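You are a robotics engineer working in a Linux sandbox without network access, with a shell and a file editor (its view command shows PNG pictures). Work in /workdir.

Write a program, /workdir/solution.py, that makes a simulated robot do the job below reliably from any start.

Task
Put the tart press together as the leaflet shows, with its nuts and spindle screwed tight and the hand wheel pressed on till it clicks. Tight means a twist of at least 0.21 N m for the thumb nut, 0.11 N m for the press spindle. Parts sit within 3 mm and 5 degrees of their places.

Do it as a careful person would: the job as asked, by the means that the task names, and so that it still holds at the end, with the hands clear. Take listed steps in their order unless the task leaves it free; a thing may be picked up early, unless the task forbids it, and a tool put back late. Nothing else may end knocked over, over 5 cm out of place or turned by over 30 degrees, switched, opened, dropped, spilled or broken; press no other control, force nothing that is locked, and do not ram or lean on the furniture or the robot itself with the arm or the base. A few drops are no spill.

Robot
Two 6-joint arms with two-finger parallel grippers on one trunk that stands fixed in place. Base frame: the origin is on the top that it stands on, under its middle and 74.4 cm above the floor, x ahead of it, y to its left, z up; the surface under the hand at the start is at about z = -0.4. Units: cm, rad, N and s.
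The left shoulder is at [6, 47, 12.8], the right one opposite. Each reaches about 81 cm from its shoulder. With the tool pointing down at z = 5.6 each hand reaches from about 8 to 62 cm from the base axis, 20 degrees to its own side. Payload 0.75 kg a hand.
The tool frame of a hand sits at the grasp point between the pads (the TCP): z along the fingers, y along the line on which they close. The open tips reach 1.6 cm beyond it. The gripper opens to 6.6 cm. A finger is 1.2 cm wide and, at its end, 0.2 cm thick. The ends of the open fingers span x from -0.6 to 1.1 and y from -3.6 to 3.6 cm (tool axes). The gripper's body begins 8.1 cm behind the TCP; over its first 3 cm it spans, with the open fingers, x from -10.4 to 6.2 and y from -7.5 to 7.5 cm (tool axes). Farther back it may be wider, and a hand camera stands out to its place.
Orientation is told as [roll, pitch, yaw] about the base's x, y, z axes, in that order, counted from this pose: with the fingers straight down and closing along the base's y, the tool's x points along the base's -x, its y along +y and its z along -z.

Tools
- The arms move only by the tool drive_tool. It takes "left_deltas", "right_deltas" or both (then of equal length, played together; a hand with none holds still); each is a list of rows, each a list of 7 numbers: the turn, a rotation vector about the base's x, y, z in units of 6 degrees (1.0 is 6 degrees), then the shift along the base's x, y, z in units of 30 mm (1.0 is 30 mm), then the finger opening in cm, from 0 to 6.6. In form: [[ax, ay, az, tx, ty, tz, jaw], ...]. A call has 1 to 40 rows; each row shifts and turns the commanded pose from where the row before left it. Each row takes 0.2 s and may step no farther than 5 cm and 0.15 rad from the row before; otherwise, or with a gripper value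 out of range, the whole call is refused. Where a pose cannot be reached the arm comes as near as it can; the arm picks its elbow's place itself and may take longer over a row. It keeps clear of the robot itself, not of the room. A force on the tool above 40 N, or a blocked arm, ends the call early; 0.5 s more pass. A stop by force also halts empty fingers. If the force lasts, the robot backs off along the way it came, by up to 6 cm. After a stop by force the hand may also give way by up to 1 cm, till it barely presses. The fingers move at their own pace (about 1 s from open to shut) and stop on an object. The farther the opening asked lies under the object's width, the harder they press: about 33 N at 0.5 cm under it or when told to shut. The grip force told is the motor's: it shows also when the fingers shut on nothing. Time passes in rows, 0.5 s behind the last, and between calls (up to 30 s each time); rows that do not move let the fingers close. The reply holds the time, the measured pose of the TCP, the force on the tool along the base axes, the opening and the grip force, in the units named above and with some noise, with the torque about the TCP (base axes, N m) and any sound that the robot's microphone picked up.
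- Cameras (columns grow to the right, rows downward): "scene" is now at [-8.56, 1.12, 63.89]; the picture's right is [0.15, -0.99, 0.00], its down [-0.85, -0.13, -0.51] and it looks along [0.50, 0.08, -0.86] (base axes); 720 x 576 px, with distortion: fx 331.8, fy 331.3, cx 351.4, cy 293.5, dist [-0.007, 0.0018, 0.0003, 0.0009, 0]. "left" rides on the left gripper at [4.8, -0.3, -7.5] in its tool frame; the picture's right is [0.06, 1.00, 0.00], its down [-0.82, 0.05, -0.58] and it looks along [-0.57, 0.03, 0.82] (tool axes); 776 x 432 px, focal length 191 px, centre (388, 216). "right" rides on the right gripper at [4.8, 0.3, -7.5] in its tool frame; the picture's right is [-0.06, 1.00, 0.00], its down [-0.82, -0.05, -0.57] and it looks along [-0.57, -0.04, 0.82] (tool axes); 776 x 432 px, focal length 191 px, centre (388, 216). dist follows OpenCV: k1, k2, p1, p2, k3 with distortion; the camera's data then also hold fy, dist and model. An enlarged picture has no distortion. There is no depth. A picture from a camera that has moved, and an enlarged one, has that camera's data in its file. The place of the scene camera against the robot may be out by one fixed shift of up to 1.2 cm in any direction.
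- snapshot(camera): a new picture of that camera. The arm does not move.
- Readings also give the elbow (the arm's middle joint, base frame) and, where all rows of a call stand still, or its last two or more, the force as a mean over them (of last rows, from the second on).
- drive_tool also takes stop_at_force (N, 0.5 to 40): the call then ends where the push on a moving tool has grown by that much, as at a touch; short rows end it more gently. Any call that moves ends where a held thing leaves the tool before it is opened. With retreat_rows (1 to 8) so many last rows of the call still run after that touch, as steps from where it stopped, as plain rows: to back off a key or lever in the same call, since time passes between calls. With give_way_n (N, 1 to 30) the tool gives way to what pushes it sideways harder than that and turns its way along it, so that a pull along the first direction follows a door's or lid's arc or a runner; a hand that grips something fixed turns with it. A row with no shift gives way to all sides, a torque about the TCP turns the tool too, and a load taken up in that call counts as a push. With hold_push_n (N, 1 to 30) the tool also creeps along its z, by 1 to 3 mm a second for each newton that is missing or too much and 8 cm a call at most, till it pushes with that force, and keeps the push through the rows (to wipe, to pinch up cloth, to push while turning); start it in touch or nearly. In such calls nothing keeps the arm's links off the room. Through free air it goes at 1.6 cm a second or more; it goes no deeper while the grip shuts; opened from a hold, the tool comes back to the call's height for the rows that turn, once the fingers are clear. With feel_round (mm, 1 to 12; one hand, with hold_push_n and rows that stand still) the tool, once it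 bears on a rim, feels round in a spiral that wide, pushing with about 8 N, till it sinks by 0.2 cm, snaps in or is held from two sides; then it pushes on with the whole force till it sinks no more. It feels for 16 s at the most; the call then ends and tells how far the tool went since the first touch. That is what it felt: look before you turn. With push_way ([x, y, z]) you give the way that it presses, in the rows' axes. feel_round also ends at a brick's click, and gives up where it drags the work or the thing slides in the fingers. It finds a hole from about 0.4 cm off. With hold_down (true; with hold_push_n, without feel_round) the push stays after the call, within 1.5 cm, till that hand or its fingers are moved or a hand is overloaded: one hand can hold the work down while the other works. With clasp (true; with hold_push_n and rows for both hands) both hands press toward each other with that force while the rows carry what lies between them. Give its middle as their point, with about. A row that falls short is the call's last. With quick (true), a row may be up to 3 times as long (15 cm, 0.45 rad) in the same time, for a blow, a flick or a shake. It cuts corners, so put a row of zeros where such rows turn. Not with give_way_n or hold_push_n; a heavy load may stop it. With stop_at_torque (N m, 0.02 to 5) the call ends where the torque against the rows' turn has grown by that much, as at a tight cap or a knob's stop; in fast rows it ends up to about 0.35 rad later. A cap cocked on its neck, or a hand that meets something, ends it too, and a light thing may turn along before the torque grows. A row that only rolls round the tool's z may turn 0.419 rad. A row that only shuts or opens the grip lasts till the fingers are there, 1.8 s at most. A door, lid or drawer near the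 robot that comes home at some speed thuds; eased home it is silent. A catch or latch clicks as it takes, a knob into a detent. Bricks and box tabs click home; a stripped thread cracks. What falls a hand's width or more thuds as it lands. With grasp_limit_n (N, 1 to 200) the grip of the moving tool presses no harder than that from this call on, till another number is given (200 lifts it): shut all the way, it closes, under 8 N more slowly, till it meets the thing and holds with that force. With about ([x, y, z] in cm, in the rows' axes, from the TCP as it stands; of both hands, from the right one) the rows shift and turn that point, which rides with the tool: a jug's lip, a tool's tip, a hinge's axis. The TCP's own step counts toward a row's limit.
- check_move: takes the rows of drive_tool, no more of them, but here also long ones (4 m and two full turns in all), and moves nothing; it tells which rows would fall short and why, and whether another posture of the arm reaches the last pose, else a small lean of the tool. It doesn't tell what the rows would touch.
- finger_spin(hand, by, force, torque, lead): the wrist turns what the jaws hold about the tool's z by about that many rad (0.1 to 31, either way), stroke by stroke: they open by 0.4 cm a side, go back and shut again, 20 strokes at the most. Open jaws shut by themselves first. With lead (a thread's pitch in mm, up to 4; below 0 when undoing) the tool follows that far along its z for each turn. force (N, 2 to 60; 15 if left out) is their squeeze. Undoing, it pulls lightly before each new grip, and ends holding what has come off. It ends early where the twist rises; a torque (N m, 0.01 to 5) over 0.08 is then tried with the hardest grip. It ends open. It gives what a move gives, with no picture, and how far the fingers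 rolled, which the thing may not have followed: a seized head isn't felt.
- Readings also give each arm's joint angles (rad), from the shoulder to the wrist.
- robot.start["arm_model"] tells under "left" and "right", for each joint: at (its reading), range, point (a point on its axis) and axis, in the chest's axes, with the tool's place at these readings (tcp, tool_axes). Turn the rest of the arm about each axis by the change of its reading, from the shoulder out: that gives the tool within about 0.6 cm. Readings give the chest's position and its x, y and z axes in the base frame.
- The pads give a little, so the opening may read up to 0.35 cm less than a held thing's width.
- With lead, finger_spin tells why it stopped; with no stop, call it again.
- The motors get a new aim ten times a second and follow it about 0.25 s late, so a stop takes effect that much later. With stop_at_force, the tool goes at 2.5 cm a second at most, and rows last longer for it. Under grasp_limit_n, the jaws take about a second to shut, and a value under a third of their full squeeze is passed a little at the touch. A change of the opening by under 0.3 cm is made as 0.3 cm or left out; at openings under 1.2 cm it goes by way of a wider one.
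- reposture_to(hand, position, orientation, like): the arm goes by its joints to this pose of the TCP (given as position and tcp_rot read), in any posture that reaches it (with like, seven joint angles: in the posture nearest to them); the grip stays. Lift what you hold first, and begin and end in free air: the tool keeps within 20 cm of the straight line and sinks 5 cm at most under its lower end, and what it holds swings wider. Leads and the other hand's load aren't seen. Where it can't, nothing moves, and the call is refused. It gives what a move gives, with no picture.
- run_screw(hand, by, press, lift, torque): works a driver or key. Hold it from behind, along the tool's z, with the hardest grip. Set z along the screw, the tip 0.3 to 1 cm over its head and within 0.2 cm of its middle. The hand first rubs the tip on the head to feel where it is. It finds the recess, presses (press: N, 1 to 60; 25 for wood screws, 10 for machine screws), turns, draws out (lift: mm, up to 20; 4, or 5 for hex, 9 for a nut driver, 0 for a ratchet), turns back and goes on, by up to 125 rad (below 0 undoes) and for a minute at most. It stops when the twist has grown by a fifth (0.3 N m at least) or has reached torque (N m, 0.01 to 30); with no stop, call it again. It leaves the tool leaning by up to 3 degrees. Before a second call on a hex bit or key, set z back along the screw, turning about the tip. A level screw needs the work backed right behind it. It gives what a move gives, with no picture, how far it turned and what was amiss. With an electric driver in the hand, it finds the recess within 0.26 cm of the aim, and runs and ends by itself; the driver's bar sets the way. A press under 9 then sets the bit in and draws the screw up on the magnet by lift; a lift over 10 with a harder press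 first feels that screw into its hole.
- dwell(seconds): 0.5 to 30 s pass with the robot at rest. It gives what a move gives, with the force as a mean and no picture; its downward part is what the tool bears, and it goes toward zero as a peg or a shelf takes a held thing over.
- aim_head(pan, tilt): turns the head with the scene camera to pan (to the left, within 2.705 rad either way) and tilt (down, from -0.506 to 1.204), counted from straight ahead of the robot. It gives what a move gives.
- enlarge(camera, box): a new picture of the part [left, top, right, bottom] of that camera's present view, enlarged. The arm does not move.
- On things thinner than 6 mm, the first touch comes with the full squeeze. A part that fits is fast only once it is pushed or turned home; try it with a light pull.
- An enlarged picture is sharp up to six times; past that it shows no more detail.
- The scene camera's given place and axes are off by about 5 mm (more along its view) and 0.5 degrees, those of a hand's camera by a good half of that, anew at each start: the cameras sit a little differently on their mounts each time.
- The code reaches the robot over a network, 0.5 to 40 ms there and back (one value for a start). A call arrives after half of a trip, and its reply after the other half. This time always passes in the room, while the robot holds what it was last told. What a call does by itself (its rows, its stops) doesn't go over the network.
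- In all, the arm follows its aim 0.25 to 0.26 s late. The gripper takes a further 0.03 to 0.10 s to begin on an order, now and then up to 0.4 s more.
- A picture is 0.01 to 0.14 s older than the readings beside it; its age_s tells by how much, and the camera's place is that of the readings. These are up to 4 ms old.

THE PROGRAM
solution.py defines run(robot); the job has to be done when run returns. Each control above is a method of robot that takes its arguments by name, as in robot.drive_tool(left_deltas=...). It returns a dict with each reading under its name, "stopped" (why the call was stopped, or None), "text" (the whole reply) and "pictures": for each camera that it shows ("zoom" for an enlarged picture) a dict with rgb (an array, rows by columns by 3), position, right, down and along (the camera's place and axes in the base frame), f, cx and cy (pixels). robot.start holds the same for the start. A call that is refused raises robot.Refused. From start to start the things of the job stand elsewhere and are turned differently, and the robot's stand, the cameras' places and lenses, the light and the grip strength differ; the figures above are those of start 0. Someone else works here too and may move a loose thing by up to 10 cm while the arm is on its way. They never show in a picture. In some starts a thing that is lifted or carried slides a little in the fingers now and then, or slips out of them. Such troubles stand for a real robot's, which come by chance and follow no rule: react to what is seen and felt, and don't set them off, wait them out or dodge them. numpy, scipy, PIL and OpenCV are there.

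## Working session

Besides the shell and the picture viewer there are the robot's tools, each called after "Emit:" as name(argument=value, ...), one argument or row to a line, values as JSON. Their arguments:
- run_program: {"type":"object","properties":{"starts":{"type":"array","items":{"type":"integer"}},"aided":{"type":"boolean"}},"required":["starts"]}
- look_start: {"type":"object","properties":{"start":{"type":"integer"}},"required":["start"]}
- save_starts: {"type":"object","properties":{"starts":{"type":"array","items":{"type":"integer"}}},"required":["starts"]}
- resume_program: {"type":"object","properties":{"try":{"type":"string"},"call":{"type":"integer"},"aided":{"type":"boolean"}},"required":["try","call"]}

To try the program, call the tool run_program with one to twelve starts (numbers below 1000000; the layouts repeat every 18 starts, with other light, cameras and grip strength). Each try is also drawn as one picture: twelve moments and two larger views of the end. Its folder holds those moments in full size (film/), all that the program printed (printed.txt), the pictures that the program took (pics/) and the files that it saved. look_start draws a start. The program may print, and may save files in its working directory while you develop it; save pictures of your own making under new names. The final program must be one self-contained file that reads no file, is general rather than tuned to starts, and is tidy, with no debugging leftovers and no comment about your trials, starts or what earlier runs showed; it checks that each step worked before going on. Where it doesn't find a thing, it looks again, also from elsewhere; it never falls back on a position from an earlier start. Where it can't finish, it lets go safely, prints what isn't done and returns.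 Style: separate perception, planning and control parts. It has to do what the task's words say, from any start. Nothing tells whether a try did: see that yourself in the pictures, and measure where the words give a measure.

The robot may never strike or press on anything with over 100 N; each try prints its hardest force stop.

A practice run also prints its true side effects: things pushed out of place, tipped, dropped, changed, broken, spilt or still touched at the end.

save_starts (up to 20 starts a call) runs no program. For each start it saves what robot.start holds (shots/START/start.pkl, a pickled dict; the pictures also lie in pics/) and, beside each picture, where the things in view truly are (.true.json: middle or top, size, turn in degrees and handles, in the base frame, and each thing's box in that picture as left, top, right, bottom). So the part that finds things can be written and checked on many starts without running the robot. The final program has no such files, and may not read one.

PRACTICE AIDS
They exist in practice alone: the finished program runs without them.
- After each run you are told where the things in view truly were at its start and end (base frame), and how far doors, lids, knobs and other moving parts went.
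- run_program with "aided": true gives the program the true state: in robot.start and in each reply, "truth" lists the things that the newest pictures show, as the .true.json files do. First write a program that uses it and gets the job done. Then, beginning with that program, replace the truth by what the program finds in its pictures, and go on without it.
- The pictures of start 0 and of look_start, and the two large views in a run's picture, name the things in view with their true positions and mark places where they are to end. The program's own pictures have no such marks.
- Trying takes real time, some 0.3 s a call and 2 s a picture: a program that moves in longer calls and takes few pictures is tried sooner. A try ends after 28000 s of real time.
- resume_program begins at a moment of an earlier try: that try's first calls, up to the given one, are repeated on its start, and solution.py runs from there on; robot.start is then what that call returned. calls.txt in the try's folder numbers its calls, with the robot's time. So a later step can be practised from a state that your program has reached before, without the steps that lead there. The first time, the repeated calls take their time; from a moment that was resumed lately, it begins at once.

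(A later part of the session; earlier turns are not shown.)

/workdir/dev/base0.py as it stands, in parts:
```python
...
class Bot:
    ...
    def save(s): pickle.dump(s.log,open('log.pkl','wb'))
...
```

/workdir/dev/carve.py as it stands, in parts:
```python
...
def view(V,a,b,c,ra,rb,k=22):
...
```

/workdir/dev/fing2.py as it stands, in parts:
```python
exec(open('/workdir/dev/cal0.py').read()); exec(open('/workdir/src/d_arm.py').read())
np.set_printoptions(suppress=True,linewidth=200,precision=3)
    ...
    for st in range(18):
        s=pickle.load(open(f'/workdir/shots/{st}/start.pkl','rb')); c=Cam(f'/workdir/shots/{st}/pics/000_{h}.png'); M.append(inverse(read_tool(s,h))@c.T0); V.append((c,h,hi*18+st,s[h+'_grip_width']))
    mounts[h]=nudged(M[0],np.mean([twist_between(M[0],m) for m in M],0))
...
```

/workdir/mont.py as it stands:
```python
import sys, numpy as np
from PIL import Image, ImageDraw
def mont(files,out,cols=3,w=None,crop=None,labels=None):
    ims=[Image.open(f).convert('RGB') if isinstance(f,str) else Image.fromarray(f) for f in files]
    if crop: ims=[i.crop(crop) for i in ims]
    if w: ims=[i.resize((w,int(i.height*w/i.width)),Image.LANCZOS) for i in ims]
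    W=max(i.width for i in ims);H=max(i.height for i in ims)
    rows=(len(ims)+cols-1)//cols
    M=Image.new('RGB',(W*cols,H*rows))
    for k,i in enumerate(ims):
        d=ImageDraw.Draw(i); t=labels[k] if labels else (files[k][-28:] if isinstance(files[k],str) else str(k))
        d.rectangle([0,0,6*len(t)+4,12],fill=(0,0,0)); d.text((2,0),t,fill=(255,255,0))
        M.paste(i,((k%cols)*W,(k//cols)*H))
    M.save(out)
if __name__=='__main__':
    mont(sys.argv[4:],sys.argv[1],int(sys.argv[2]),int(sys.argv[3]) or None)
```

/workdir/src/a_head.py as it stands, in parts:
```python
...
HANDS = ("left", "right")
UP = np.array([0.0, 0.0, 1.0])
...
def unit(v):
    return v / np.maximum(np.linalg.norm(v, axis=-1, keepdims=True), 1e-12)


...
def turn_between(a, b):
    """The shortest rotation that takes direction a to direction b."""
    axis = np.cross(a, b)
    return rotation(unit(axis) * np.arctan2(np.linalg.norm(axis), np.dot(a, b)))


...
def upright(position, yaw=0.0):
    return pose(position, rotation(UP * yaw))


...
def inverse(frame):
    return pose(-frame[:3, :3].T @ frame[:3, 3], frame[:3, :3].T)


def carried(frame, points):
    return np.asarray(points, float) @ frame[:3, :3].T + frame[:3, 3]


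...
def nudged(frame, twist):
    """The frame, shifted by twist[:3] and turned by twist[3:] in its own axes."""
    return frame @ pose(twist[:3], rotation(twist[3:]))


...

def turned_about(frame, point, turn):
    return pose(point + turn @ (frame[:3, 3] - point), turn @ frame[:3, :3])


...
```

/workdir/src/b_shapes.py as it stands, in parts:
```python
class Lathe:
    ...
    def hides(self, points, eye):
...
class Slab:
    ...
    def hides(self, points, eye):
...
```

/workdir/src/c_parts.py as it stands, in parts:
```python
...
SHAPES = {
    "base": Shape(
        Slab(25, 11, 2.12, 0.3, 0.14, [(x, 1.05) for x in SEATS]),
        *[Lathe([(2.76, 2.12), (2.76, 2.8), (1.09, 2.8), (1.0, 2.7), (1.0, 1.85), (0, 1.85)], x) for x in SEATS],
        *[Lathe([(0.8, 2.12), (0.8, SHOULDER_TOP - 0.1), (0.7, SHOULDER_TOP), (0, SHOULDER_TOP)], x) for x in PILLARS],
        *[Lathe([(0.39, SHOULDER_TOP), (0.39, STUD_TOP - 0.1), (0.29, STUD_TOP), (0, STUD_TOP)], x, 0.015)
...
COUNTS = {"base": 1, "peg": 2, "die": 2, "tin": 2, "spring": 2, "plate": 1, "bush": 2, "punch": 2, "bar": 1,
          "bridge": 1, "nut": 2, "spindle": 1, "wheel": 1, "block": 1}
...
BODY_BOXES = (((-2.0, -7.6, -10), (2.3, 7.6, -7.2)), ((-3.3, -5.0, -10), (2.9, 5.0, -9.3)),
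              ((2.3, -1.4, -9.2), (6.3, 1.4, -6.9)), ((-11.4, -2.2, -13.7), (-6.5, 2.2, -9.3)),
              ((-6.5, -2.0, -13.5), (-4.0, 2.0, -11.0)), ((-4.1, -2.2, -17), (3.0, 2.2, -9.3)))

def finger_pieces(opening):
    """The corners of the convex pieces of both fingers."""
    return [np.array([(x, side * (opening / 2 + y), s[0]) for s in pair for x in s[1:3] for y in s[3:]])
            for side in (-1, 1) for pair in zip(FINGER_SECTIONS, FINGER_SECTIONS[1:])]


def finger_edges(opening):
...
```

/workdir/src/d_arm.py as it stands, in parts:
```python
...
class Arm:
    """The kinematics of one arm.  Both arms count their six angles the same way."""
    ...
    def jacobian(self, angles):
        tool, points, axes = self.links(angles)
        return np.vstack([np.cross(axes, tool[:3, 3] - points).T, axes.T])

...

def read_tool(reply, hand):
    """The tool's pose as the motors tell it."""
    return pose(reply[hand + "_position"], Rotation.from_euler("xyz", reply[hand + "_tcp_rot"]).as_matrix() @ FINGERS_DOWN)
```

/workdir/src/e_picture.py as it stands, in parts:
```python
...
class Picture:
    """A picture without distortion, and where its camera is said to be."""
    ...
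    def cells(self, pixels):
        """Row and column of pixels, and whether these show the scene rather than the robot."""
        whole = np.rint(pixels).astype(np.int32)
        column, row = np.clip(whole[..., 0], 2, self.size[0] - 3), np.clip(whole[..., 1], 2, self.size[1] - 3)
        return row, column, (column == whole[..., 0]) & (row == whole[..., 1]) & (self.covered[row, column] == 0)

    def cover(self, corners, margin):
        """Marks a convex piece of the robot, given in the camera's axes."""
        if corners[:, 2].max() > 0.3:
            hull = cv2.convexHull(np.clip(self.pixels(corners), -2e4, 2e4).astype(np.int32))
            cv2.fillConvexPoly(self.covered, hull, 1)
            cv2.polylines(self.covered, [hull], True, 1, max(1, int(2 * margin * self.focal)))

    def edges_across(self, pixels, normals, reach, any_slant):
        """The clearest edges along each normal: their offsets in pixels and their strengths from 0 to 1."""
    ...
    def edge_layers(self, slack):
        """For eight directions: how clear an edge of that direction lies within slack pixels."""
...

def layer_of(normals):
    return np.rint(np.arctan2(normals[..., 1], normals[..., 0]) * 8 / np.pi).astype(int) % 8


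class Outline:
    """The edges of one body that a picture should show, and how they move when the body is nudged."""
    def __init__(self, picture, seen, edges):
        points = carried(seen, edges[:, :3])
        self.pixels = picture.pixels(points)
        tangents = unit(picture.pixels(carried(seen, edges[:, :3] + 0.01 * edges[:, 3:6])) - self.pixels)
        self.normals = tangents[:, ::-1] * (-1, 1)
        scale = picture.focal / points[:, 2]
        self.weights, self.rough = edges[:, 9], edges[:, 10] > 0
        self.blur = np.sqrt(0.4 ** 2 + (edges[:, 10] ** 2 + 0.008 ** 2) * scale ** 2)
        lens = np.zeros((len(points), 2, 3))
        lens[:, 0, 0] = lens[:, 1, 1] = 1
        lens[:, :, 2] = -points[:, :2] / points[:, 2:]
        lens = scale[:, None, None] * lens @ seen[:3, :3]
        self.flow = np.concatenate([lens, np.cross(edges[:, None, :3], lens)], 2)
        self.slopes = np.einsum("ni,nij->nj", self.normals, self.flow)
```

```bash
cd /workdir && python - <<'E'
import json,glob
for s in (6,15,7,2,1):
    T=json.load(open(f'shots/{s}/pics/000_scene.true.json'))
    T=T if isinstance(T,list) else T.get('things',T)
    print(s,[(t['name'][:10],t['centre'][:2],t['foot_top_z'][0],t['tilt']) for t in T if abs(t['centre'][0]-6)<14 and abs(t['centre'][1])>30], T[0]['foot_top_z'][0])
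E
python - <<'E'
import sys; sys.path.insert(0,'/workdir')
from mont import mont
mont([f'/workdir/runs/008_start{s}/pics/004_scene.png' for s in (2,4,5,6,7,9,12,13,16)],'/tmp/m1.png',3,660,crop=(0,90,720,500))
E
```

```text
6 [('centring p', [12.7, 37.1], -0.2, 0), ('shell punc', [15.7, -31.6], -0.2, 0)] -0.2
15 [('punch plat', [7.7, 32.5], -0.8, 0)] -0.8
7 [('cup die', [16.7, -30.7], -1.0, 0)] -1.0
2 [('fluted tar', [19.0, -31.1], -0.2, 0)] -0.2
1 [('pillar spr', [15.7, -34.6], -0.3, 0)] -0.3
```

View /tmp/m1.png

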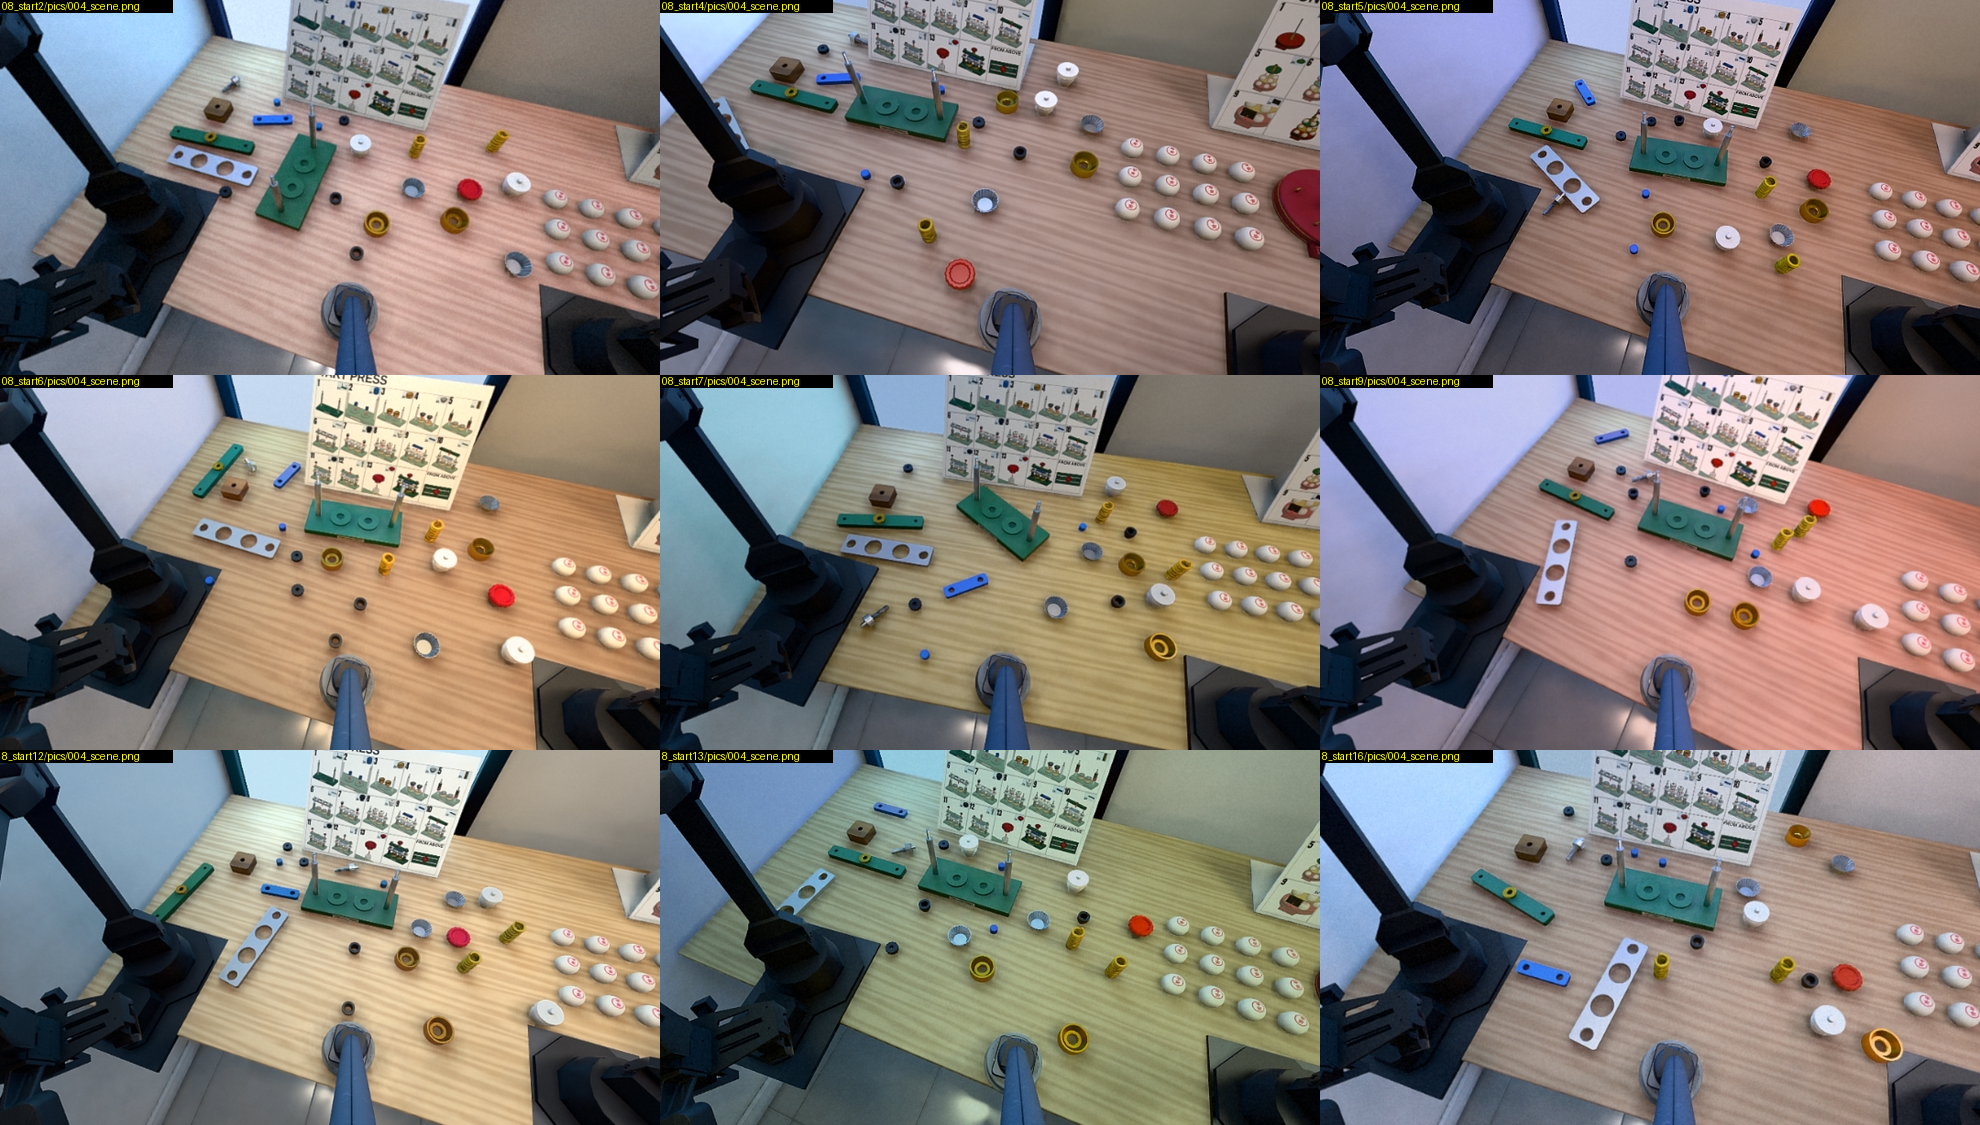

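```bash
cd /workdir
python - <<'E'
import re
s=open('/workdir/src/a_head.py').read()
s=s.replace('''def turned_about(''','''def adjoint(frame):
    """Takes a twist from the frame's axes to those of its parent."""
    result = np.zeros((6, 6))
    result[:3, :3] = result[3:, 3:] = frame[:3, :3]
    result[:3, 3:] = np.cross(frame[:3, 3], frame[:3, :3].T).T
    return result


def turned_about(''')
open('/workdir/src/a_head.py','w').write(s)
s=open('/workdir/src/e_picture.py').read()
s=s.replace('''def layer_of(''','''def joined(tiles):
    """The data of one picture, pieced together from enlargements of the same view."""
    focal = min(tile["f"] for tile in tiles)
    corners = np.array([(np.array(corner) - (tile["cx"], tile["cy"])) * focal / tile["f"]
                        for tile in tiles for corner in ((0, 0), tile["rgb"].shape[1::-1])])
    centre = -corners.min(0)
    size = tuple(int(n) for n in corners.max(0) + centre)
    rgb = np.zeros(size[::-1] + (3,), np.uint8)
    for tile in tiles:
        scale = focal / tile["f"]
        shift = centre - 0.5 - scale * (np.array([tile["cx"], tile["cy"]]) - 0.5)
        cv2.warpAffine(np.asarray(tile["rgb"], np.uint8), np.c_[scale * np.eye(2), shift], size, rgb,
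                       cv2.INTER_CUBIC, cv2.BORDER_TRANSPARENT)
    return dict(tiles[0], rgb=rgb, f=focal, cx=centre[0], cy=centre[1])


def layer_of(''')
open('/workdir/src/e_picture.py','w').write(s)
E
cat dev/kin1.py | sed -n 1,62p
```

```text
exec(open('/workdir/dev/cal0.py').read())
np.set_printoptions(suppress=True,linewidth=200,precision=2)
J6=[0,1,3,4,5,6]
def chain(m,q):
    T=pose([0,0,12.8]); out=[]; fr=[]
    for j in J6:
        p=np.array(m['point'][j]);a=unit(np.array(m['axis'][j])); out.append((carried(T,p),T[:3,:3]@a))
        R=rotation(a*(q[j]-m['at'][j])); T=T@pose(p-R@p,R); fr.append(T)
    return out,T@pose(m['tcp'],np.array(m['tool_axes']).T),fr
def feats(m,o,prev,names):
    h=o['h']; q=np.array(o['s'][h+'_joint angles']); ch,Tt,fr=chain(m,q); C=o['T0']; Rc=C[:3,:3]; pc=C[:3,3]; q6=q[J6]
    rot=lambda p,a:np.r_[Rc.T@np.cross(a,pc-p),Rc.T@a]; sh=lambda a:np.r_[Rc.T@a,0,0,0]
    jr=[rot(*c) for c in ch]; F=[];D=np.radians(1)
    tcp=Tt[:3,3]; ms=[(1,.8,(ch[1][0]+ch[2][0])/2),(2,.7,(ch[2][0]+ch[4][0])/2),(5,.8,ch[4][0]*.5+tcp*.5)]
    tau=[sum(mm*.098*np.cross(c-ch[j][0],-UP)@ch[j][1] for k,mm,c in ms if k>=j) for j in range(6)]
    for n in names:
        if n=='off': F+=[(n,x*D,2) for x in jr]
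        if n=='cam': F+=[(n,x*s,.4) for x,s in zip(np.eye(6),[1,1,1,D,D,D])]
        if n=='baseT': F+=[(n,sh(a),.5) for a in np.eye(3)]
        if n=='baseR': F+=[(n,rot(ch[0][0],a)*D,1) for a in np.eye(3)[:2]]
        if n=='sag': F+=[(n,jr[j]*tau[j]*D,1) for j in (1,2,3,4)]
        if n=='gain': F+=[(n,jr[j]*(q6[j]-[.8,.3,1.1,0,1.7,0][j])*D,1) for j in range(6)]
        if n=='dir': F+=[(n,jr[j]*np.sign(q6[j]-prev[j])*D,.5) for j in range(6)]
        if n=='gsign': F+=[(n,jr[j]*np.tanh(tau[j]/.03)*D,.5) for j in (3,4)]
        if n=='len': F+=[(n,sh(unit(ch[2][0]-ch[1][0])),.3),(n,sh(unit(ch[4][0]-ch[2][0])),.3)]
        if n=='twist': F+=[(n,rot(ch[j][0],unit(np.cross(ch[j][1],ch[j-1][1])))*D,.5) for j in (1,3,4,5)]
        if n=='tcpR': F+=[(n,rot(tcp,a)*D,2) for a in np.eye(3)]
        if n=='sin': F+=[(n,jr[j]*f(q6[j])*D,.5) for j in range(6) for f in(np.sin,np.cos)]
        if n=='sin2': F+=[(n,jr[j]*f(2*q6[j])*D,.5) for j in range(6) for f in(np.sin,np.cos)]
    return F
data={}
for st in range(3):
    out=pickle.load(open(f'/workdir/dev/hand{st}.pkl','rb')); am=pickle.load(open(f'/workdir/shots/{st}/start.pkl','rb'))['arm_model']
    for h in HANDS: data[st,h]=(am[h],[o for o in out if o['h']==h])
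def test(names,show=False):
    R=[]
    for key,(m,O) in data.items():
        A=[];y=[];W=[];M=[]
        for o,p in zip(O[1:],O):
            if o['n']<500 or o['q']<.75: continue
            F=feats(m,o,np.array(p['s'][o['h']+'_joint angles'])[J6],names); A.append(np.array([f[1] for f in F]).T); y.append(twist_between(o['T0'],o['T'])); W.append(np.linalg.inv(o['C']+np.diag([.03]*3+[.001]*3)**2)); M.append(o['T0'][:3,:3])
        P=np.diag([1/f[2]**2 for f in F]); H=sum(a.T@w@a for a,w in zip(A,W))+P; b=sum(a.T@w@v for a,w,v in zip(A,W,y)); x=np.linalg.solve(H,b)
        for a,w,v,Rc in zip(A,W,y,M): r=v-a@np.linalg.solve(H-a.T@w@a,b-a.T@w@v); R.append(np.r_[Rc@r[:3]*10,np.degrees(Rc@r[3:])])
        if show: print(key,*[f'{n}{x[[f[0]==n for f in F]]}' for n in names])
    print(names,'LOO rms mm/deg',np.sqrt(np.mean(np.square(R),0)))
if __name__=='__main__':
    b=['off','cam']; test(b)
    for e in ('baseT','baseR','sag','gain','dir','gsign','len','twist','tcpR','sin','sin2'): test(b+[e])
    al=b+['baseT','baseR','sag','gain','dir','gsign','len','twist','tcpR']; test(al,True)
    for e in al[2:]: print('without',e,end=' '); test([a for a in al if a!=e])
def kinfit(key,names=('off','cam','baseT','baseR')):
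    m,O=data[key];A=[];y=[];W=[]
    for o in O:
        if o['n']<500 or o['q']<.75: continue
        F=feats(m,o,None,names); A.append(np.array([f[1] for f in F]).T); y.append(twist_between(o['T0'],o['T'])); W.append(np.linalg.inv(o['C']*9+np.diag([.01]*3+[.0003]*3)**2))
    P=np.diag([1/f[2]**2 for f in F]); H=sum(a.T@w@a for a,w in zip(A,W))+P; b=sum(a.T@w@v for a,w,v in zip(A,W,y)); x=np.linalg.solve(H,b)
    mount=inverse(O[0]['Tr'])@O[0]['T0']; h=key[1]
    def pred(s):
        T=pose(s[h+'_position'],Rotation.from_euler('xyz',s[h+'_tcp_rot']).as_matrix()@FINGERS_DOWN); T0=T@mount
        a=np.array([f[1] for f in feats(m,dict(h=h,s=s,T0=T0),None,names)]).T; x0=x.copy(); x0[6:12]=0
        return nudged(T0,a@x0)@inverse(mount),nudged(T0,a@x)
    return pred,x,mount
```

```bash
cd /workdir && python - <<'E'
s=open('/workdir/src/e_picture.py').read()
s=s.replace('''        self.slopes = np.einsum("ni,nij->nj", self.normals, self.flow)
''','''        slopes = np.einsum("ni,nij->nj", self.normals, self.flow)
        swelling = np.sign((slopes[:, :3] * edges[:, 6:9]).sum(1)) * (self.weights == 1) * self.blur
        self.slopes = np.column_stack([slopes, swelling])
        self.offsets = self.strengths = None

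    def probe(self, picture, reach):
        self.offsets, self.strengths = picture.edges_across(self.pixels, self.normals,
                                                            int(reach + 2 * self.blur.max()), self.rough)

    def pull(self, change, doubt):
        """After a change (twist and swelling): the normal equations of the fit, and the share of edges met."""
        misses = self.offsets - (self.slopes @ change)[:, None]
        variance = (1.5 * self.blur) ** 2 + doubt ** 2
        odds = self.strengths * np.exp(-misses ** 2 / (2 * variance[:, None]))
        odds /= odds.sum(1, keepdims=True) + 0.06
        weights = self.weights * min(1.0, 50 / self.weights.sum()) / (self.blur ** 2 + doubt ** 2)
        return (self.slopes.T * (weights * odds.sum(1)) @ self.slopes, self.slopes.T @ (weights * (odds * misses).sum(1)),
                float(np.average(odds.sum(1), weights=self.weights)))
''')
open('/workdir/src/e_picture.py','w').write(s)
s=open('/workdir/src/c_parts.py').read()
s=s.replace('''def finger_pieces(''','''def box_corners(low, high):
    return np.array(list(itertools.product(*zip(low, high))), float)


def beam_corners(a, b, half):
    length = np.linalg.norm(b - a)
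    return carried(pose(a, turn_between(UP, unit(b - a))), box_corners((-half,) * 3, (half, half, length + half)))


def finger_pieces(''')
open('/workdir/src/c_parts.py','w').write(s)
E
cat > src/f_world.py <<'E'
# ======================================================================
# Perception: where things, hands and cameras truly are
# ======================================================================

class Linked:
    """A pose, and how its twist depends on the world's unknowns."""

    def __init__(self, frame, slopes):
        self.pose, self.slopes = frame, slopes

    def then(self, step):
        return Linked(self.pose @ step, adjoint(inverse(step)) @ self.slopes)

    def seen_from(self, other):
        step = inverse(other.pose) @ self.pose
        return Linked(step, self.slopes - adjoint(inverse(step)) @ other.slopes)


class Thing:
    """A part of the kit.  Its holder is the table (None), a hand's name or the press's base."""

    def __init__(self, kind, slot):
        self.kind, self.shape, self.slot = kind, SHAPES[kind], slot
        self.holder, self.local, self.known = None, np.eye(4), False


class World:
    """One Kalman filter over the poses of all things and the errors of arms and cameras.

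    Its axes are those of the base frame, but the table's top is at z = 0.
    """

    WOBBLE = np.array([0.05, 0.05, 0.05, 0.002, 0.002, 0.002])
    SEEN = 0.45

    def __init__(self, start):
        self.arms = {hand: Arm(start, hand) for hand in HANDS}
        self.angles = {hand: self.arms[hand].solve(read_tool(start, hand)) for hand in HANDS}
        self.openings = {hand: start[hand + "_grip_width"] for hand in HANDS}
        self.mounts = {hand: inverse(read_tool(start, hand)) @ Picture(hand, start["pictures"][hand]).stated
                       for hand in HANDS}
        spreads = {"stand": (0, 0, 0.8, 0, 0, 0), "head": (0.7, 0.7, 0.7, 0, 0, 0),
                   ("mount", "scene"): (0.4, 0.4, 0.7, 0.008, 0.008, 0.008)}
        for hand in HANDS:
            spreads["foot", hand] = (0.3, 0.3, 0.3, 0.005, 0.005, 0)
            spreads["offsets", hand] = np.radians([1.0, 1.2, 1.2, 3.0, 2.0, 2.5])
            spreads["sag", hand] = np.radians([0.1, 0.6, 0.6, 0.5, 0.5, 0.1])
            spreads["wobble", hand] = self.WOBBLE
            spreads["mount", hand] = (0.18, 0.18, 0.28, 0.005, 0.005, 0.005)
        kinds = [kind for kind, count in COUNTS.items() for _ in range(count)]
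        slots = [slice(6 * i, 6 * i + 6) for i in range(len(spreads) + len(kinds))]
        self.slots = dict(zip(spreads, slots))
        self.things = [Thing(kind, slot) for kind, slot in zip(kinds, slots[len(spreads):])]
        self.base, self.block = self.of_kind("base")[0], self.of_kind("block")[0]
        self.covariance = np.diag(np.r_[np.concatenate(list(spreads.values())), np.zeros(6 * len(kinds))] ** 2)
        self.mean = np.zeros(len(self.covariance))

    def of_kind(self, kind):
        return [thing for thing in self.things if thing.kind == kind]

    def known(self):
        return [thing for thing in self.things if thing.known]

    # ---- poses

    def _table(self):
        return Linked(np.eye(4), np.zeros((6, len(self.mean))))

    def _erring(self, linked, slot):
        result = linked.then(nudged(np.eye(4), self.mean[slot]))
        result.slopes[:, slot] += np.eye(6)
        return result

    def _stand(self):
        return self._erring(self._table().then(pose(0.5 * UP)), self.slots["stand"])

    def _foot(self, hand):
        shoulder = self.arms[hand].shoulder
        return self._erring(self._stand().then(pose(shoulder)), self.slots["foot", hand]).then(pose(-shoulder))

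    def _loads(self, hand, angles):
        """For each joint, a measure of the lever that gravity has on it."""
        tool, points, axes = self.arms[hand].links(angles)
        levers = (np.cross(UP, carried(tool, (0, 0, -10)) - points) * axes).sum(1) / (1, 40, 30, 10, 10, 1)
        return np.r_[angles[0], levers[1:5], angles[5]]

    def _joint_errors(self, hand, angles):
        return self.mean[self.slots["offsets", hand]] + self.mean[self.slots["sag", hand]] * self._loads(hand, angles)

    def _tool(self, hand, angles):
        true = angles + self._joint_errors(hand, angles)
        frame = self.arms[hand].forward(true)
        result = self._foot(hand).then(frame)
        slopes = (frame[:3, :3].T @ self.arms[hand].jacobian(true).reshape(2, 3, 6)).reshape(6, 6)
        result.slopes[:, self.slots["offsets", hand]] += slopes
        result.slopes[:, self.slots["sag", hand]] += slopes * self._loads(hand, angles)
        return self._erring(result, self.slots["wobble", hand])

    def _camera(self, picture):
        if picture.camera == "scene":
            stated = self._erring(self._stand(), self.slots["head"]).then(picture.stated)
        else:
            stated = self._tool(picture.camera, self.angles[picture.camera]).then(self.mounts[picture.camera])
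        return self._erring(stated, self.slots["mount", picture.camera])

    def _link(self, body):
        if body is None:
            return self._table()
        if body in HANDS:
            return self._tool(body, self.angles[body])
        return self._erring(self._link(body.holder).then(body.local), body.slot)

    def pose(self, body):
        """The pose of a thing, or of a hand's tool."""
        return self._link(body).pose

    def camera(self, picture):
        return self._camera(picture).pose

    def foot(self, hand):
        return self._foot(hand).pose

    def kinematics(self, hand):
        """The arm with its errors as they are now known."""
        return TrueArm(self.arms[hand], self.foot(hand), functools.partial(self._joint_errors, hand),
                       nudged(np.eye(4), self.mean[self.slots["wobble", hand]]))

    def doubt(self, body, other=None):
        """The standard deviations of one body's twist as seen from another."""
        slopes = self._link(body).seen_from(self._link(other)).slopes
        return np.sqrt(np.maximum(np.diag(slopes @ self.covariance @ slopes.T), 0))

    # ---- events

    def arm_moved(self, hand, angles, opening):
        kept = np.exp(-np.abs(angles - self.angles[hand]).sum())
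        slot = self.slots["wobble", hand]
        self.mean[slot] *= kept
        self.covariance[slot] *= kept
        self.covariance[:, slot] *= kept
        self.covariance[slot, slot] += np.diag(self.WOBBLE ** 2 * (1 - kept ** 2))
        self.angles[hand], self.openings[hand] = angles, opening

    def put(self, thing, holder, frame, spread):
        """Starts afresh on a thing that is believed to be at the given pose."""
        thing.local, thing.holder, thing.known = inverse(self.pose(holder)) @ frame, holder, True
        self.mean[thing.slot] = self.covariance[thing.slot] = self.covariance[:, thing.slot] = 0
        self.loosen(thing, spread)

    def loosen(self, thing, spread):
        """Allows that a thing has shifted and turned by so much, in its holder's axes."""
        axes = np.kron(np.eye(2), thing.local[:3, :3])
        self.covariance[thing.slot, thing.slot] += axes.T @ np.diag(np.square(spread)) @ axes

    # ---- pictures

    def robot_pieces(self, hand):
        """The corners of convex pieces that enclose an arm."""
        tool = self.pose(hand)
        shoulder, _, elbow, wrist = self.kinematics(hand).joints(self.angles[hand])[:4]
        return ([carried(tool, box_corners(*box)) for box in BODY_BOXES]
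                + [beam_corners(shoulder, elbow, 3.0), beam_corners(elbow, wrist, 3.5),
                   box_corners((-6.5, -6.5, -10), (6.5, 6.5, 3)) + shoulder])

    def cover_robot(self, picture):
        back = inverse(self.camera(picture))
        for hand in HANDS:
            pieces = [carried(self.pose(hand), piece) for piece in finger_pieces(self.openings[hand])]
            for piece in pieces + (self.robot_pieces(hand) if hand != picture.camera else []):
                picture.cover(carried(back, piece), 0.012 if hand == picture.camera else 0.006)

    def shown_edges(self, picture, shape, frame, but=None, most=300):
        """The edges of a shape at some pose that the picture can show, and their share of all that face it."""
        camera = self.camera(picture)
        seen = inverse(camera) @ frame
        eye, middle = inverse(seen)[:3, 3], carried(seen, shape.middle)
        leeway = picture.size / 2 + 2 * shape.bound * picture.focal / max(middle[2] - shape.bound, 0.1)
        if middle[2] < -shape.bound or (np.abs(picture.pixels(middle) - picture.size / 2) > leeway).any():
            return np.zeros((0, 11)), 0.0
        edges = shape.edges(eye, float(np.clip(5 * np.linalg.norm(middle) / picture.focal, 0.02 * shape.bound + 0.06, 1)))
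        lifted = edges[:, :3] + 0.05 * edges[:, 6:9]
        facing = ~shape.hides(lifted, eye)
        edges, lifted = edges[facing], carried(frame, lifted[facing])
        points = carried(seen, edges[:, :3])
        shown = picture.cells(picture.pixels(points))[2] & (points[:, 2] > 2.5)
        for other in self.known():
            if other is not but and shown.any():
                back = inverse(self.pose(other))
                shown[shown] = ~other.shape.hides(carried(back, lifted[shown]), carried(back, camera[:3, 3]))
        share = edges[shown, 9].sum() / max(edges[:, 9].sum(), 1)
        edges = edges[shown]
        return edges[np.linspace(0, len(edges) - 1, min(most, len(edges))).astype(int)], share

    def fit_fingers(self, picture):
        """Finds how a hand's camera sits from the fingers in its picture, which must not be covered yet."""
        hand = picture.camera
        return self._fit(picture, {hand: finger_edges(self.openings[hand])}, True)[hand]

    def fit(self, picture, things, search=True, most=10):
        """Corrects the estimate by a picture.  Tells for each thing in view what share of its edges was met."""
        shown = {thing: self.shown_edges(picture, thing.shape, self.pose(thing), thing)[0] for thing in things}
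        ranked = sorted(shown, key=lambda thing: -shown[thing][:, 9].sum())[:most]
        shown = {thing: shown[thing] for thing in ranked if shown[thing][:, 9].sum() >= 8}
        return self._fit(picture, shown, search) if shown else {}

    def _fit(self, picture, shown, search):
        prior, bodies = self.mean.copy(), list(shown)
        parts = [slice(7 * i, 7 * i + 7) for i in range(len(bodies))]
        play = np.concatenate([[0.012] * 3 + [0.012 / (10 if body in HANDS else body.shape.bound)] * 3 + [0.6]
                               for body in bodies]) ** 2
        own, met = np.zeros(len(play)), np.ones(len(bodies))
        rounds = [None] * search + [(4.0, 2.8, 2.0), (1.6, 1.1, 0.7, 0.4, 0.2), (0.3, 0.0, 0.0)]
        for doubts in rounds:
            camera = self._camera(picture)
            links = [self._link(body).seen_from(camera) for body in bodies]
            slopes = np.concatenate([np.pad(link.slopes, ((0, 1), (0, 0))) for link in links])
            gain = self.covariance @ slopes.T
            spread = slopes @ gain + np.diag(play)
            outlines = [Outline(picture, nudged(link.pose, own[part][:6]), shown[body])
                        for body, link, part in zip(bodies, links, parts)]
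            now = slopes @ (self.mean - prior) + own
            drawn = now * (np.arange(len(now)) % 7 < 6)
            if doubts is None:
                pull = coarse_match(picture, outlines, spread)
            else:
                trusted = met >= self.SEEN * (doubts is rounds[-1])
                for outline in outlines:
                    outline.probe(picture, 2 * doubts[0] + 2)
                for doubt in doubts:
                    stiffness, force = np.zeros_like(spread), np.zeros(len(now))
                    for i in np.flatnonzero(trusted):
                        part = parts[i]
                        stiffness[part, part], force[part], met[i] = outlines[i].pull((now - drawn)[part], doubt)
                    softness = np.linalg.inv(np.eye(len(now)) + stiffness @ spread)
                    pull = softness @ (force + stiffness @ now)
                    now = spread @ pull
            self.mean, own = prior + gain @ pull, play * pull
        self.covariance -= gain @ softness @ stiffness @ gain.T
        self.covariance = (self.covariance + self.covariance.T) / 2
        for thing in self.things:
            thing.local = nudged(thing.local, self.mean[thing.slot])
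            self.mean[thing.slot] = 0
        return dict(zip(bodies, met))


def coarse_match(picture, outlines, spread):
    """Tries the three ways in which the outlines may be farthest off.  Gives the best as a pull on the spread."""
    values, vectors = np.linalg.eigh(spread)
    root = vectors * np.sqrt(values)
    flow = np.concatenate([outline.flow @ root[7 * i:7 * i + 6] for i, outline in enumerate(outlines)])
    _, sizes, ways = np.linalg.svd(flow.reshape(-1, len(root)) / np.sqrt(len(flow)), full_matrices=False)
    if sizes[0] < 2.0:
        return np.zeros(len(root))
    step = max(2.0, np.cbrt(np.prod(6.4 * sizes[:3]) / 12000), sizes[0] / 10)
    counts = np.floor(3.2 * sizes[:3] / step)
    grid = np.array(list(itertools.product(*[np.arange(-n, n + 1) * step / size for n, size in zip(counts, sizes)])))
    grid = grid[np.linalg.norm(grid, axis=1) < 3.7]
    some = slice(None, None, 1 + len(flow) // 300)
    pixels, normals, weights = (np.concatenate([getattr(outline, name) for outline in outlines])[some]
                                for name in ("pixels", "normals", "weights"))
    moves = (flow[some] @ ways[:3].T).astype(np.float32)
    row, column, shown = picture.cells(pixels.astype(np.float32) + np.einsum("nij,gj->gni", moves, grid.astype(np.float32)))
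    layers = picture.edge_layers(int(np.clip(max(0.8 * step, np.linalg.norm(sizes[3:])), 2, 7)))
    scores = np.where(shown, layers[layer_of(normals), row, column], 40) @ weights / weights.sum() / 255
    best = grid[np.argmax(scores - 0.006 * (grid ** 2).sum(1))]
    return vectors @ (best @ ways[:3] / np.sqrt(values))


E
python - <<'E'
s=open('/workdir/src/d_arm.py').read()
s=s.replace('''def read_tool(''','''class TrueArm:
    """An arm whose foot, joints and tool are off by known errors.  Angles are those that the motors tell."""

    def __init__(self, arm, foot, joint_errors, wobble):
        self.arm, self.foot, self.joint_errors, self.wobble = arm, foot, joint_errors, wobble
        self.shoulder = carried(foot, arm.shoulder)

    def forward(self, angles):
        return self.foot @ self.arm.forward(angles + self.joint_errors(angles)) @ self.wobble

    def joints(self, angles):
        return carried(self.foot, self.arm.links(angles + self.joint_errors(angles))[1])

    def solve(self, tool):
        true = self.arm.solve(inverse(self.foot) @ tool @ inverse(self.wobble))
        return None if true is None else true - self.joint_errors(true - self.joint_errors(true))


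def read_tool(''')
open('/workdir/src/d_arm.py','w').write(s)
E
cat > dev/lib.py <<'E'
import os,glob,json,pickle,sys,time
os.environ['OMP_NUM_THREADS']='1';os.environ['OPENBLAS_NUM_THREADS']='1'
for _f in sorted(glob.glob('/workdir/src/*.py')): exec(compile(open(_f).read(),_f,'exec'))
sys.path.insert(0,'/workdir')
from mont import mont
from PIL import Image
np.set_printoptions(suppress=True,linewidth=200,precision=2)
NAMES={'tart press base':'base','centring peg':'peg','cup die':'die'}
def kind_of(n):
    for k,w in (('base','base'),('peg','peg'),('die','die'),('tin','tin'),('spring','spring'),('plate','plate'),('bush','bush'),('bar','bar'),('bridge','bridge'),('punch','punch'),('nut','nut'),('spindle','spindle'),('wheel','wheel'),('block','block')):
        if w in n.split(): return k
def load(f):
    d=json.load(open(f[:-4]+'.json')); d['rgb']=np.array(Image.open(f).convert('RGB')); return d
def start(s): return pickle.load(open(f'/workdir/shots/{s}/start.pkl','rb'))
def setstate(w,r):
    for h in HANDS: w.arm_moved(h,w.arms[h].solve(read_tool(r,h)),r[h+'_grip_width'])
def draw(w,pic,things=None,met={},scale=1,cover=True):
    im=pic.rgb.copy()
    if cover:
        c=cv2.findContours(pic.covered,cv2.RETR_LIST,cv2.CHAIN_APPROX_SIMPLE)[0]; cv2.drawContours(im,c,-1,(0,160,255),1)
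    if scale!=1: im=cv2.resize(im,None,fx=scale,fy=scale,interpolation=cv2.INTER_CUBIC if scale>1 else cv2.INTER_AREA)
    back=inverse(w.camera(pic))
    for t in things or w.known():
        e=w.shown_edges(pic,t.shape,w.pose(t),t)[0]
        if not len(e): continue
        px=(pic.pixels(carried(back@w.pose(t),e[:,:3]))+.5)*scale-.5
        for p,k in zip(px,e[:,9]): cv2.circle(im,tuple(np.rint(p*8).astype(int)),5,(255,0,255) if k==1 else (0,255,255),-1,cv2.LINE_AA,3)
        if t in met: cv2.putText(im,f'{t.kind} {met[t]:.2f}',(int(px[:,0].min()),int(px[:,1].min())-3),0,.42,(0,0,0),3); cv2.putText(im,f'{t.kind} {met[t]:.2f}',(int(px[:,0].min()),int(px[:,1].min())-3),0,.42,(255,255,255),1)
    return im
def truth_pose(t): return upright([*t['centre'][:2],0],np.radians(t['yaw']))
E
cat > dev/t1.py <<'E'
exec(open('/workdir/dev/lib.py').read())
S={}
for s in (1,2,4,5,6,7,9,12,13,16):
    w=World(start(s)); r=pickle.load(open(f'runs/008_start{s}/log.pkl','rb')); setstate(w,r)
    t0=time.time()
    pic=Picture('scene',joined([load(f) for f in sorted(glob.glob(f'runs/008_start{s}/pics/*zoom.png'))]))
    for t in r['truth']:
        th=[a for a in w.of_kind(kind_of(t['name'])) if not a.known]
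        if th: w.put(th[0],None,truth_pose(t),(.05,.05,0,0,0,.01))
    w.cover_robot(pic); met=w.fit(pic,w.known(),most=20)
    print(s,round(time.time()-t0,2),' '.join(f'{t.kind}{m:.2f}' for t,m in met.items()))
    back=inverse(w.camera(pic)); d={}
    for t in w.known():
        row,col,ok=pic.cells(pic.pixels(carried(back@w.pose(t),t.shape.skin*.92+.08*t.shape.middle*(t.kind!='base'))))
        d.setdefault(t.kind,[]).append(pic.rgb[row[ok],col[ok]])
    g=np.array([(x,y,0) for x in np.arange(0,55,.7) for y in np.arange(-30,35,.7)]+[(x,y,0) for x in np.arange(20,65,.7) for y in np.arange(35,70,.7)])
    row,col,ok=pic.cells(pic.pixels(carried(back,g))); d['table']=[pic.rgb[row[ok],col[ok]]]
    S[s]={k:np.concatenate(v) for k,v in d.items()}
    if s==13: Image.fromarray(draw(w,pic,met=met)[150:950,350:1650]).save('/tmp/m1.png')
pickle.dump(S,open('/tmp/col.pkl','wb'))
E
python dev/t1.py
```

```text
1 0.74 base0.79 plate0.88 bridge0.91 bar0.89 die0.92 die0.91 punch0.82 punch0.84 spring0.93 tin0.94 tin0.94 spring0.93 bush0.86 bush0.93 peg0.90 peg0.91
2 0.61 base0.86 plate0.85 bridge0.90 bar0.90 die0.92 die0.91 punch0.84 punch0.79 tin0.94 tin0.94 spring0.92 spring0.87 bush0.90 bush0.92 peg0.91 peg0.80
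4 0.66 base0.84 bridge0.91 die0.91 die0.89 punch0.85 bar0.92 punch0.85 spring0.93 spring0.94 tin0.94 tin0.96 bush0.83 bush0.86 plate0.92 peg0.92 peg0.92
5 0.66 base0.81 plate0.83 bridge0.92 die0.92 die0.89 bar0.87 punch0.90 punch0.84 spring0.93 tin0.95 spring0.93 tin0.94 bush0.85 bush0.83 peg0.91 peg0.93
6 0.62 base0.81 plate0.82 bridge0.92 die0.91 bar0.92 die0.88 punch0.81 punch0.83 spring0.93 spring0.92 tin0.96 bush0.92 tin0.93 bush0.92 peg0.86 peg0.91
7 0.64 base0.84 plate0.88 bridge0.91 bar0.91 die0.91 die0.89 punch0.87 punch0.86 tin0.94 spring0.90 spring0.92 tin0.95 bush0.87 bush0.88 peg0.90 peg0.87
9 0.61 base0.83 plate0.84 bridge0.91 die0.91 die0.91 punch0.84 bar0.91 punch0.85 tin0.94 spring0.91 spring0.92 bush0.84 bush0.78 tin0.93 peg0.93 peg0.91
12 0.69 base0.81 plate0.87 bridge0.92 bar0.91 die0.93 die0.92 punch0.88 punch0.80 tin0.95 spring0.94 tin0.94 spring0.94 bush0.91 bush0.92 peg0.93 peg0.92
13 0.66 base0.82 bridge0.92 plate0.86 die0.91 die0.91 punch0.83 punch0.79 bar0.92 spring0.91 spring0.93 tin0.95 tin0.95 bush0.84 bush0.86 peg0.92 peg0.90
16 0.62 base0.80 plate0.84 bridge0.92 bar0.90 die0.89 punch0.89 punch0.85 die0.85 spring0.93 spring0.93 tin0.95 tin0.92 bush0.86 bush0.90 peg0.90 peg0.88
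```

View /tmp/m1.png

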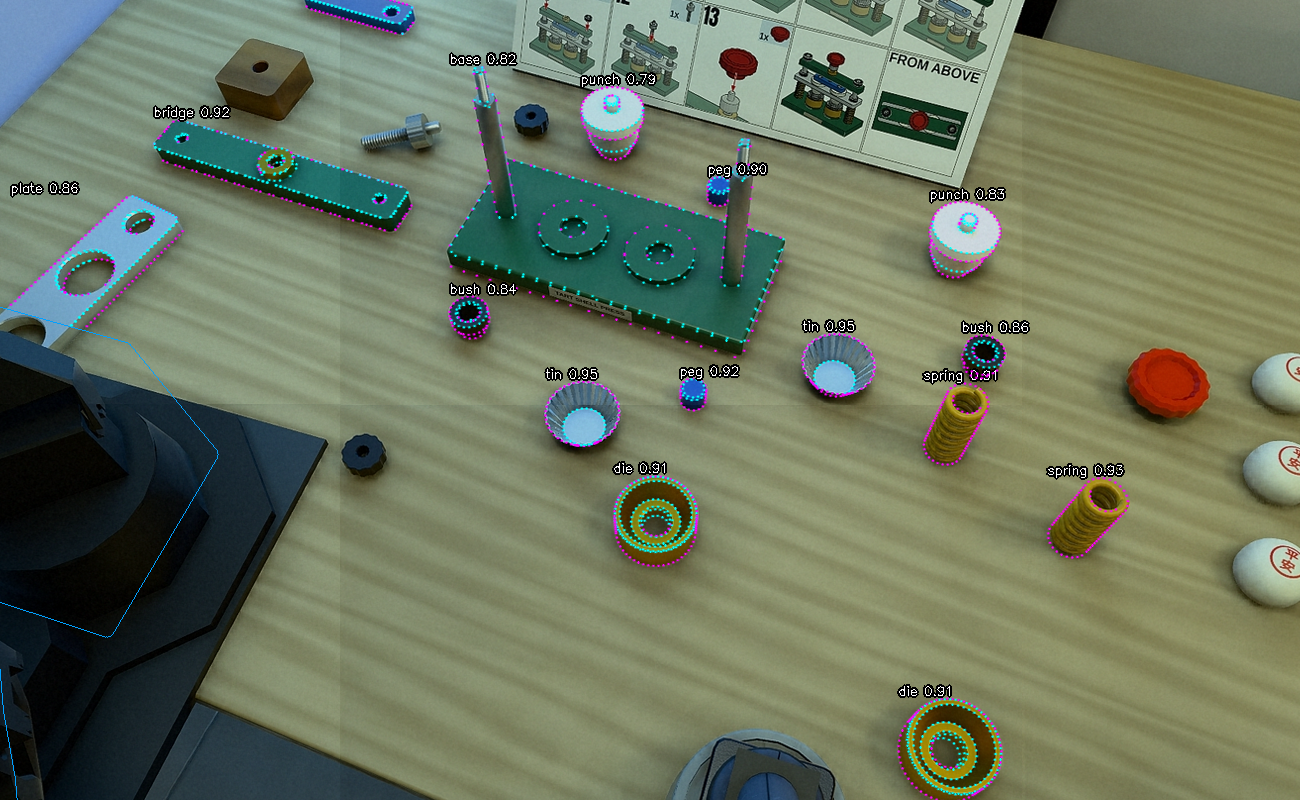

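```bash
cd /workdir && cat > dev/t2.py <<'E'
exec(open('/workdir/dev/lib.py').read())
S=pickle.load(open('/tmp/col.pkl','rb'))
cols=dict(table=(150,150,150),base=(0,120,0),bridge=(0,220,100),peg=(0,0,255),bar=(0,120,255),die=(230,160,0),spring=(230,230,0),tin=(0,220,220),plate=(200,0,200),punch=(255,100,100),bush=(0,0,0))
ims=[]
for mode in range(3):
    im=np.full((560,560,3),255,np.uint8)
    for s,d in S.items():
        ref=np.median(np.log(d['table']+10.),0)
        for k,v in sorted(d.items(),key=lambda a:a[0]!='table'):
            v=v[np.random.choice(len(v),400 if k=='table' else 120)]; L=np.log(v+10.)-(ref if mode else 0)
            a=L[:,0]-L[:,1]; b=(L[:,0]+L[:,1])/2-L[:,2]; c=L.mean(1)
            X,Y=(a,b) if mode<2 else (c*.8+.5,L[:,0]-L[:,2])
            for x,y in zip(X,Y): cv2.circle(im,(int(280+x*170),int(300-y*130)),1,cols[k],-1)
    for g in np.arange(-2,2.1,.5): cv2.line(im,(int(280+g*170),0),(int(280+g*170),560),(200,200,200) if g else (0,0,0)); cv2.line(im,(0,int(300-g*130)),(560,int(300-g*130)),(200,200,200) if g else (0,0,0))
    ims.append(im)
mont(ims,'/tmp/m1.png',3,labels=['abs r-g / y-b','rel','rel lum(.8x+.5) / r-b'])
for s,d in S.items(): print(s,{k:np.median(d[k],0).astype(int).tolist() for k in ('table','punch','plate','tin','bush','die')})
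E
python dev/t2.py
```

```text
1 {'table': [176, 166, 150], 'punch': [192, 197, 202], 'plate': [119, 153, 186], 'tin': [94, 107, 120], 'bush': [45, 43, 42], 'die': [110, 78, 18]}
2 {'table': [169, 148, 141], 'punch': [204, 211, 227], 'plate': [140, 167, 213], 'tin': [97, 111, 130], 'bush': [37, 39, 39], 'die': [119, 73, 7]}
4 {'table': [144, 122, 116], 'punch': [200, 200, 208], 'plate': [131, 162, 202], 'tin': [93, 98, 116], 'bush': [35, 28, 18], 'die': [105, 79, 3]}
5 {'table': [132, 108, 99], 'punch': [202, 200, 227], 'plate': [131, 154, 198], 'tin': [92, 91, 109], 'bush': [23, 19, 12], 'die': [98, 60, 1]}
6 {'table': [168, 139, 107], 'punch': [254, 254, 240], 'plate': [151, 174, 199], 'tin': [105, 104, 104], 'bush': [66, 57, 44], 'die': [128, 78, 10]}
7 {'table': [139, 131, 97], 'punch': [160, 161, 164], 'plate': [106, 125, 158], 'tin': [77, 84, 99], 'bush': [25, 17, 11], 'die': [100, 66, 2]}
9 {'table': [170, 131, 123], 'punch': [234, 210, 216], 'plate': [170, 173, 216], 'tin': [110, 112, 145], 'bush': [29, 25, 38], 'die': [128, 70, 5]}
12 {'table': [183, 171, 142], 'punch': [201, 205, 207], 'plate': [143, 171, 194], 'tin': [111, 121, 136], 'bush': [51, 49, 44], 'die': [117, 76, 30]}
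13 {'table': [128, 136, 103], 'punch': [179, 211, 212], 'plate': [117, 166, 199], 'tin': [102, 143, 170], 'bush': [27, 28, 18], 'die': [90, 67, 2]}
16 {'table': [145, 135, 127], 'punch': [207, 221, 241], 'plate': [169, 191, 228], 'tin': [104, 109, 129], 'bush': [40, 32, 29], 'die': [138, 81, 4]}
```

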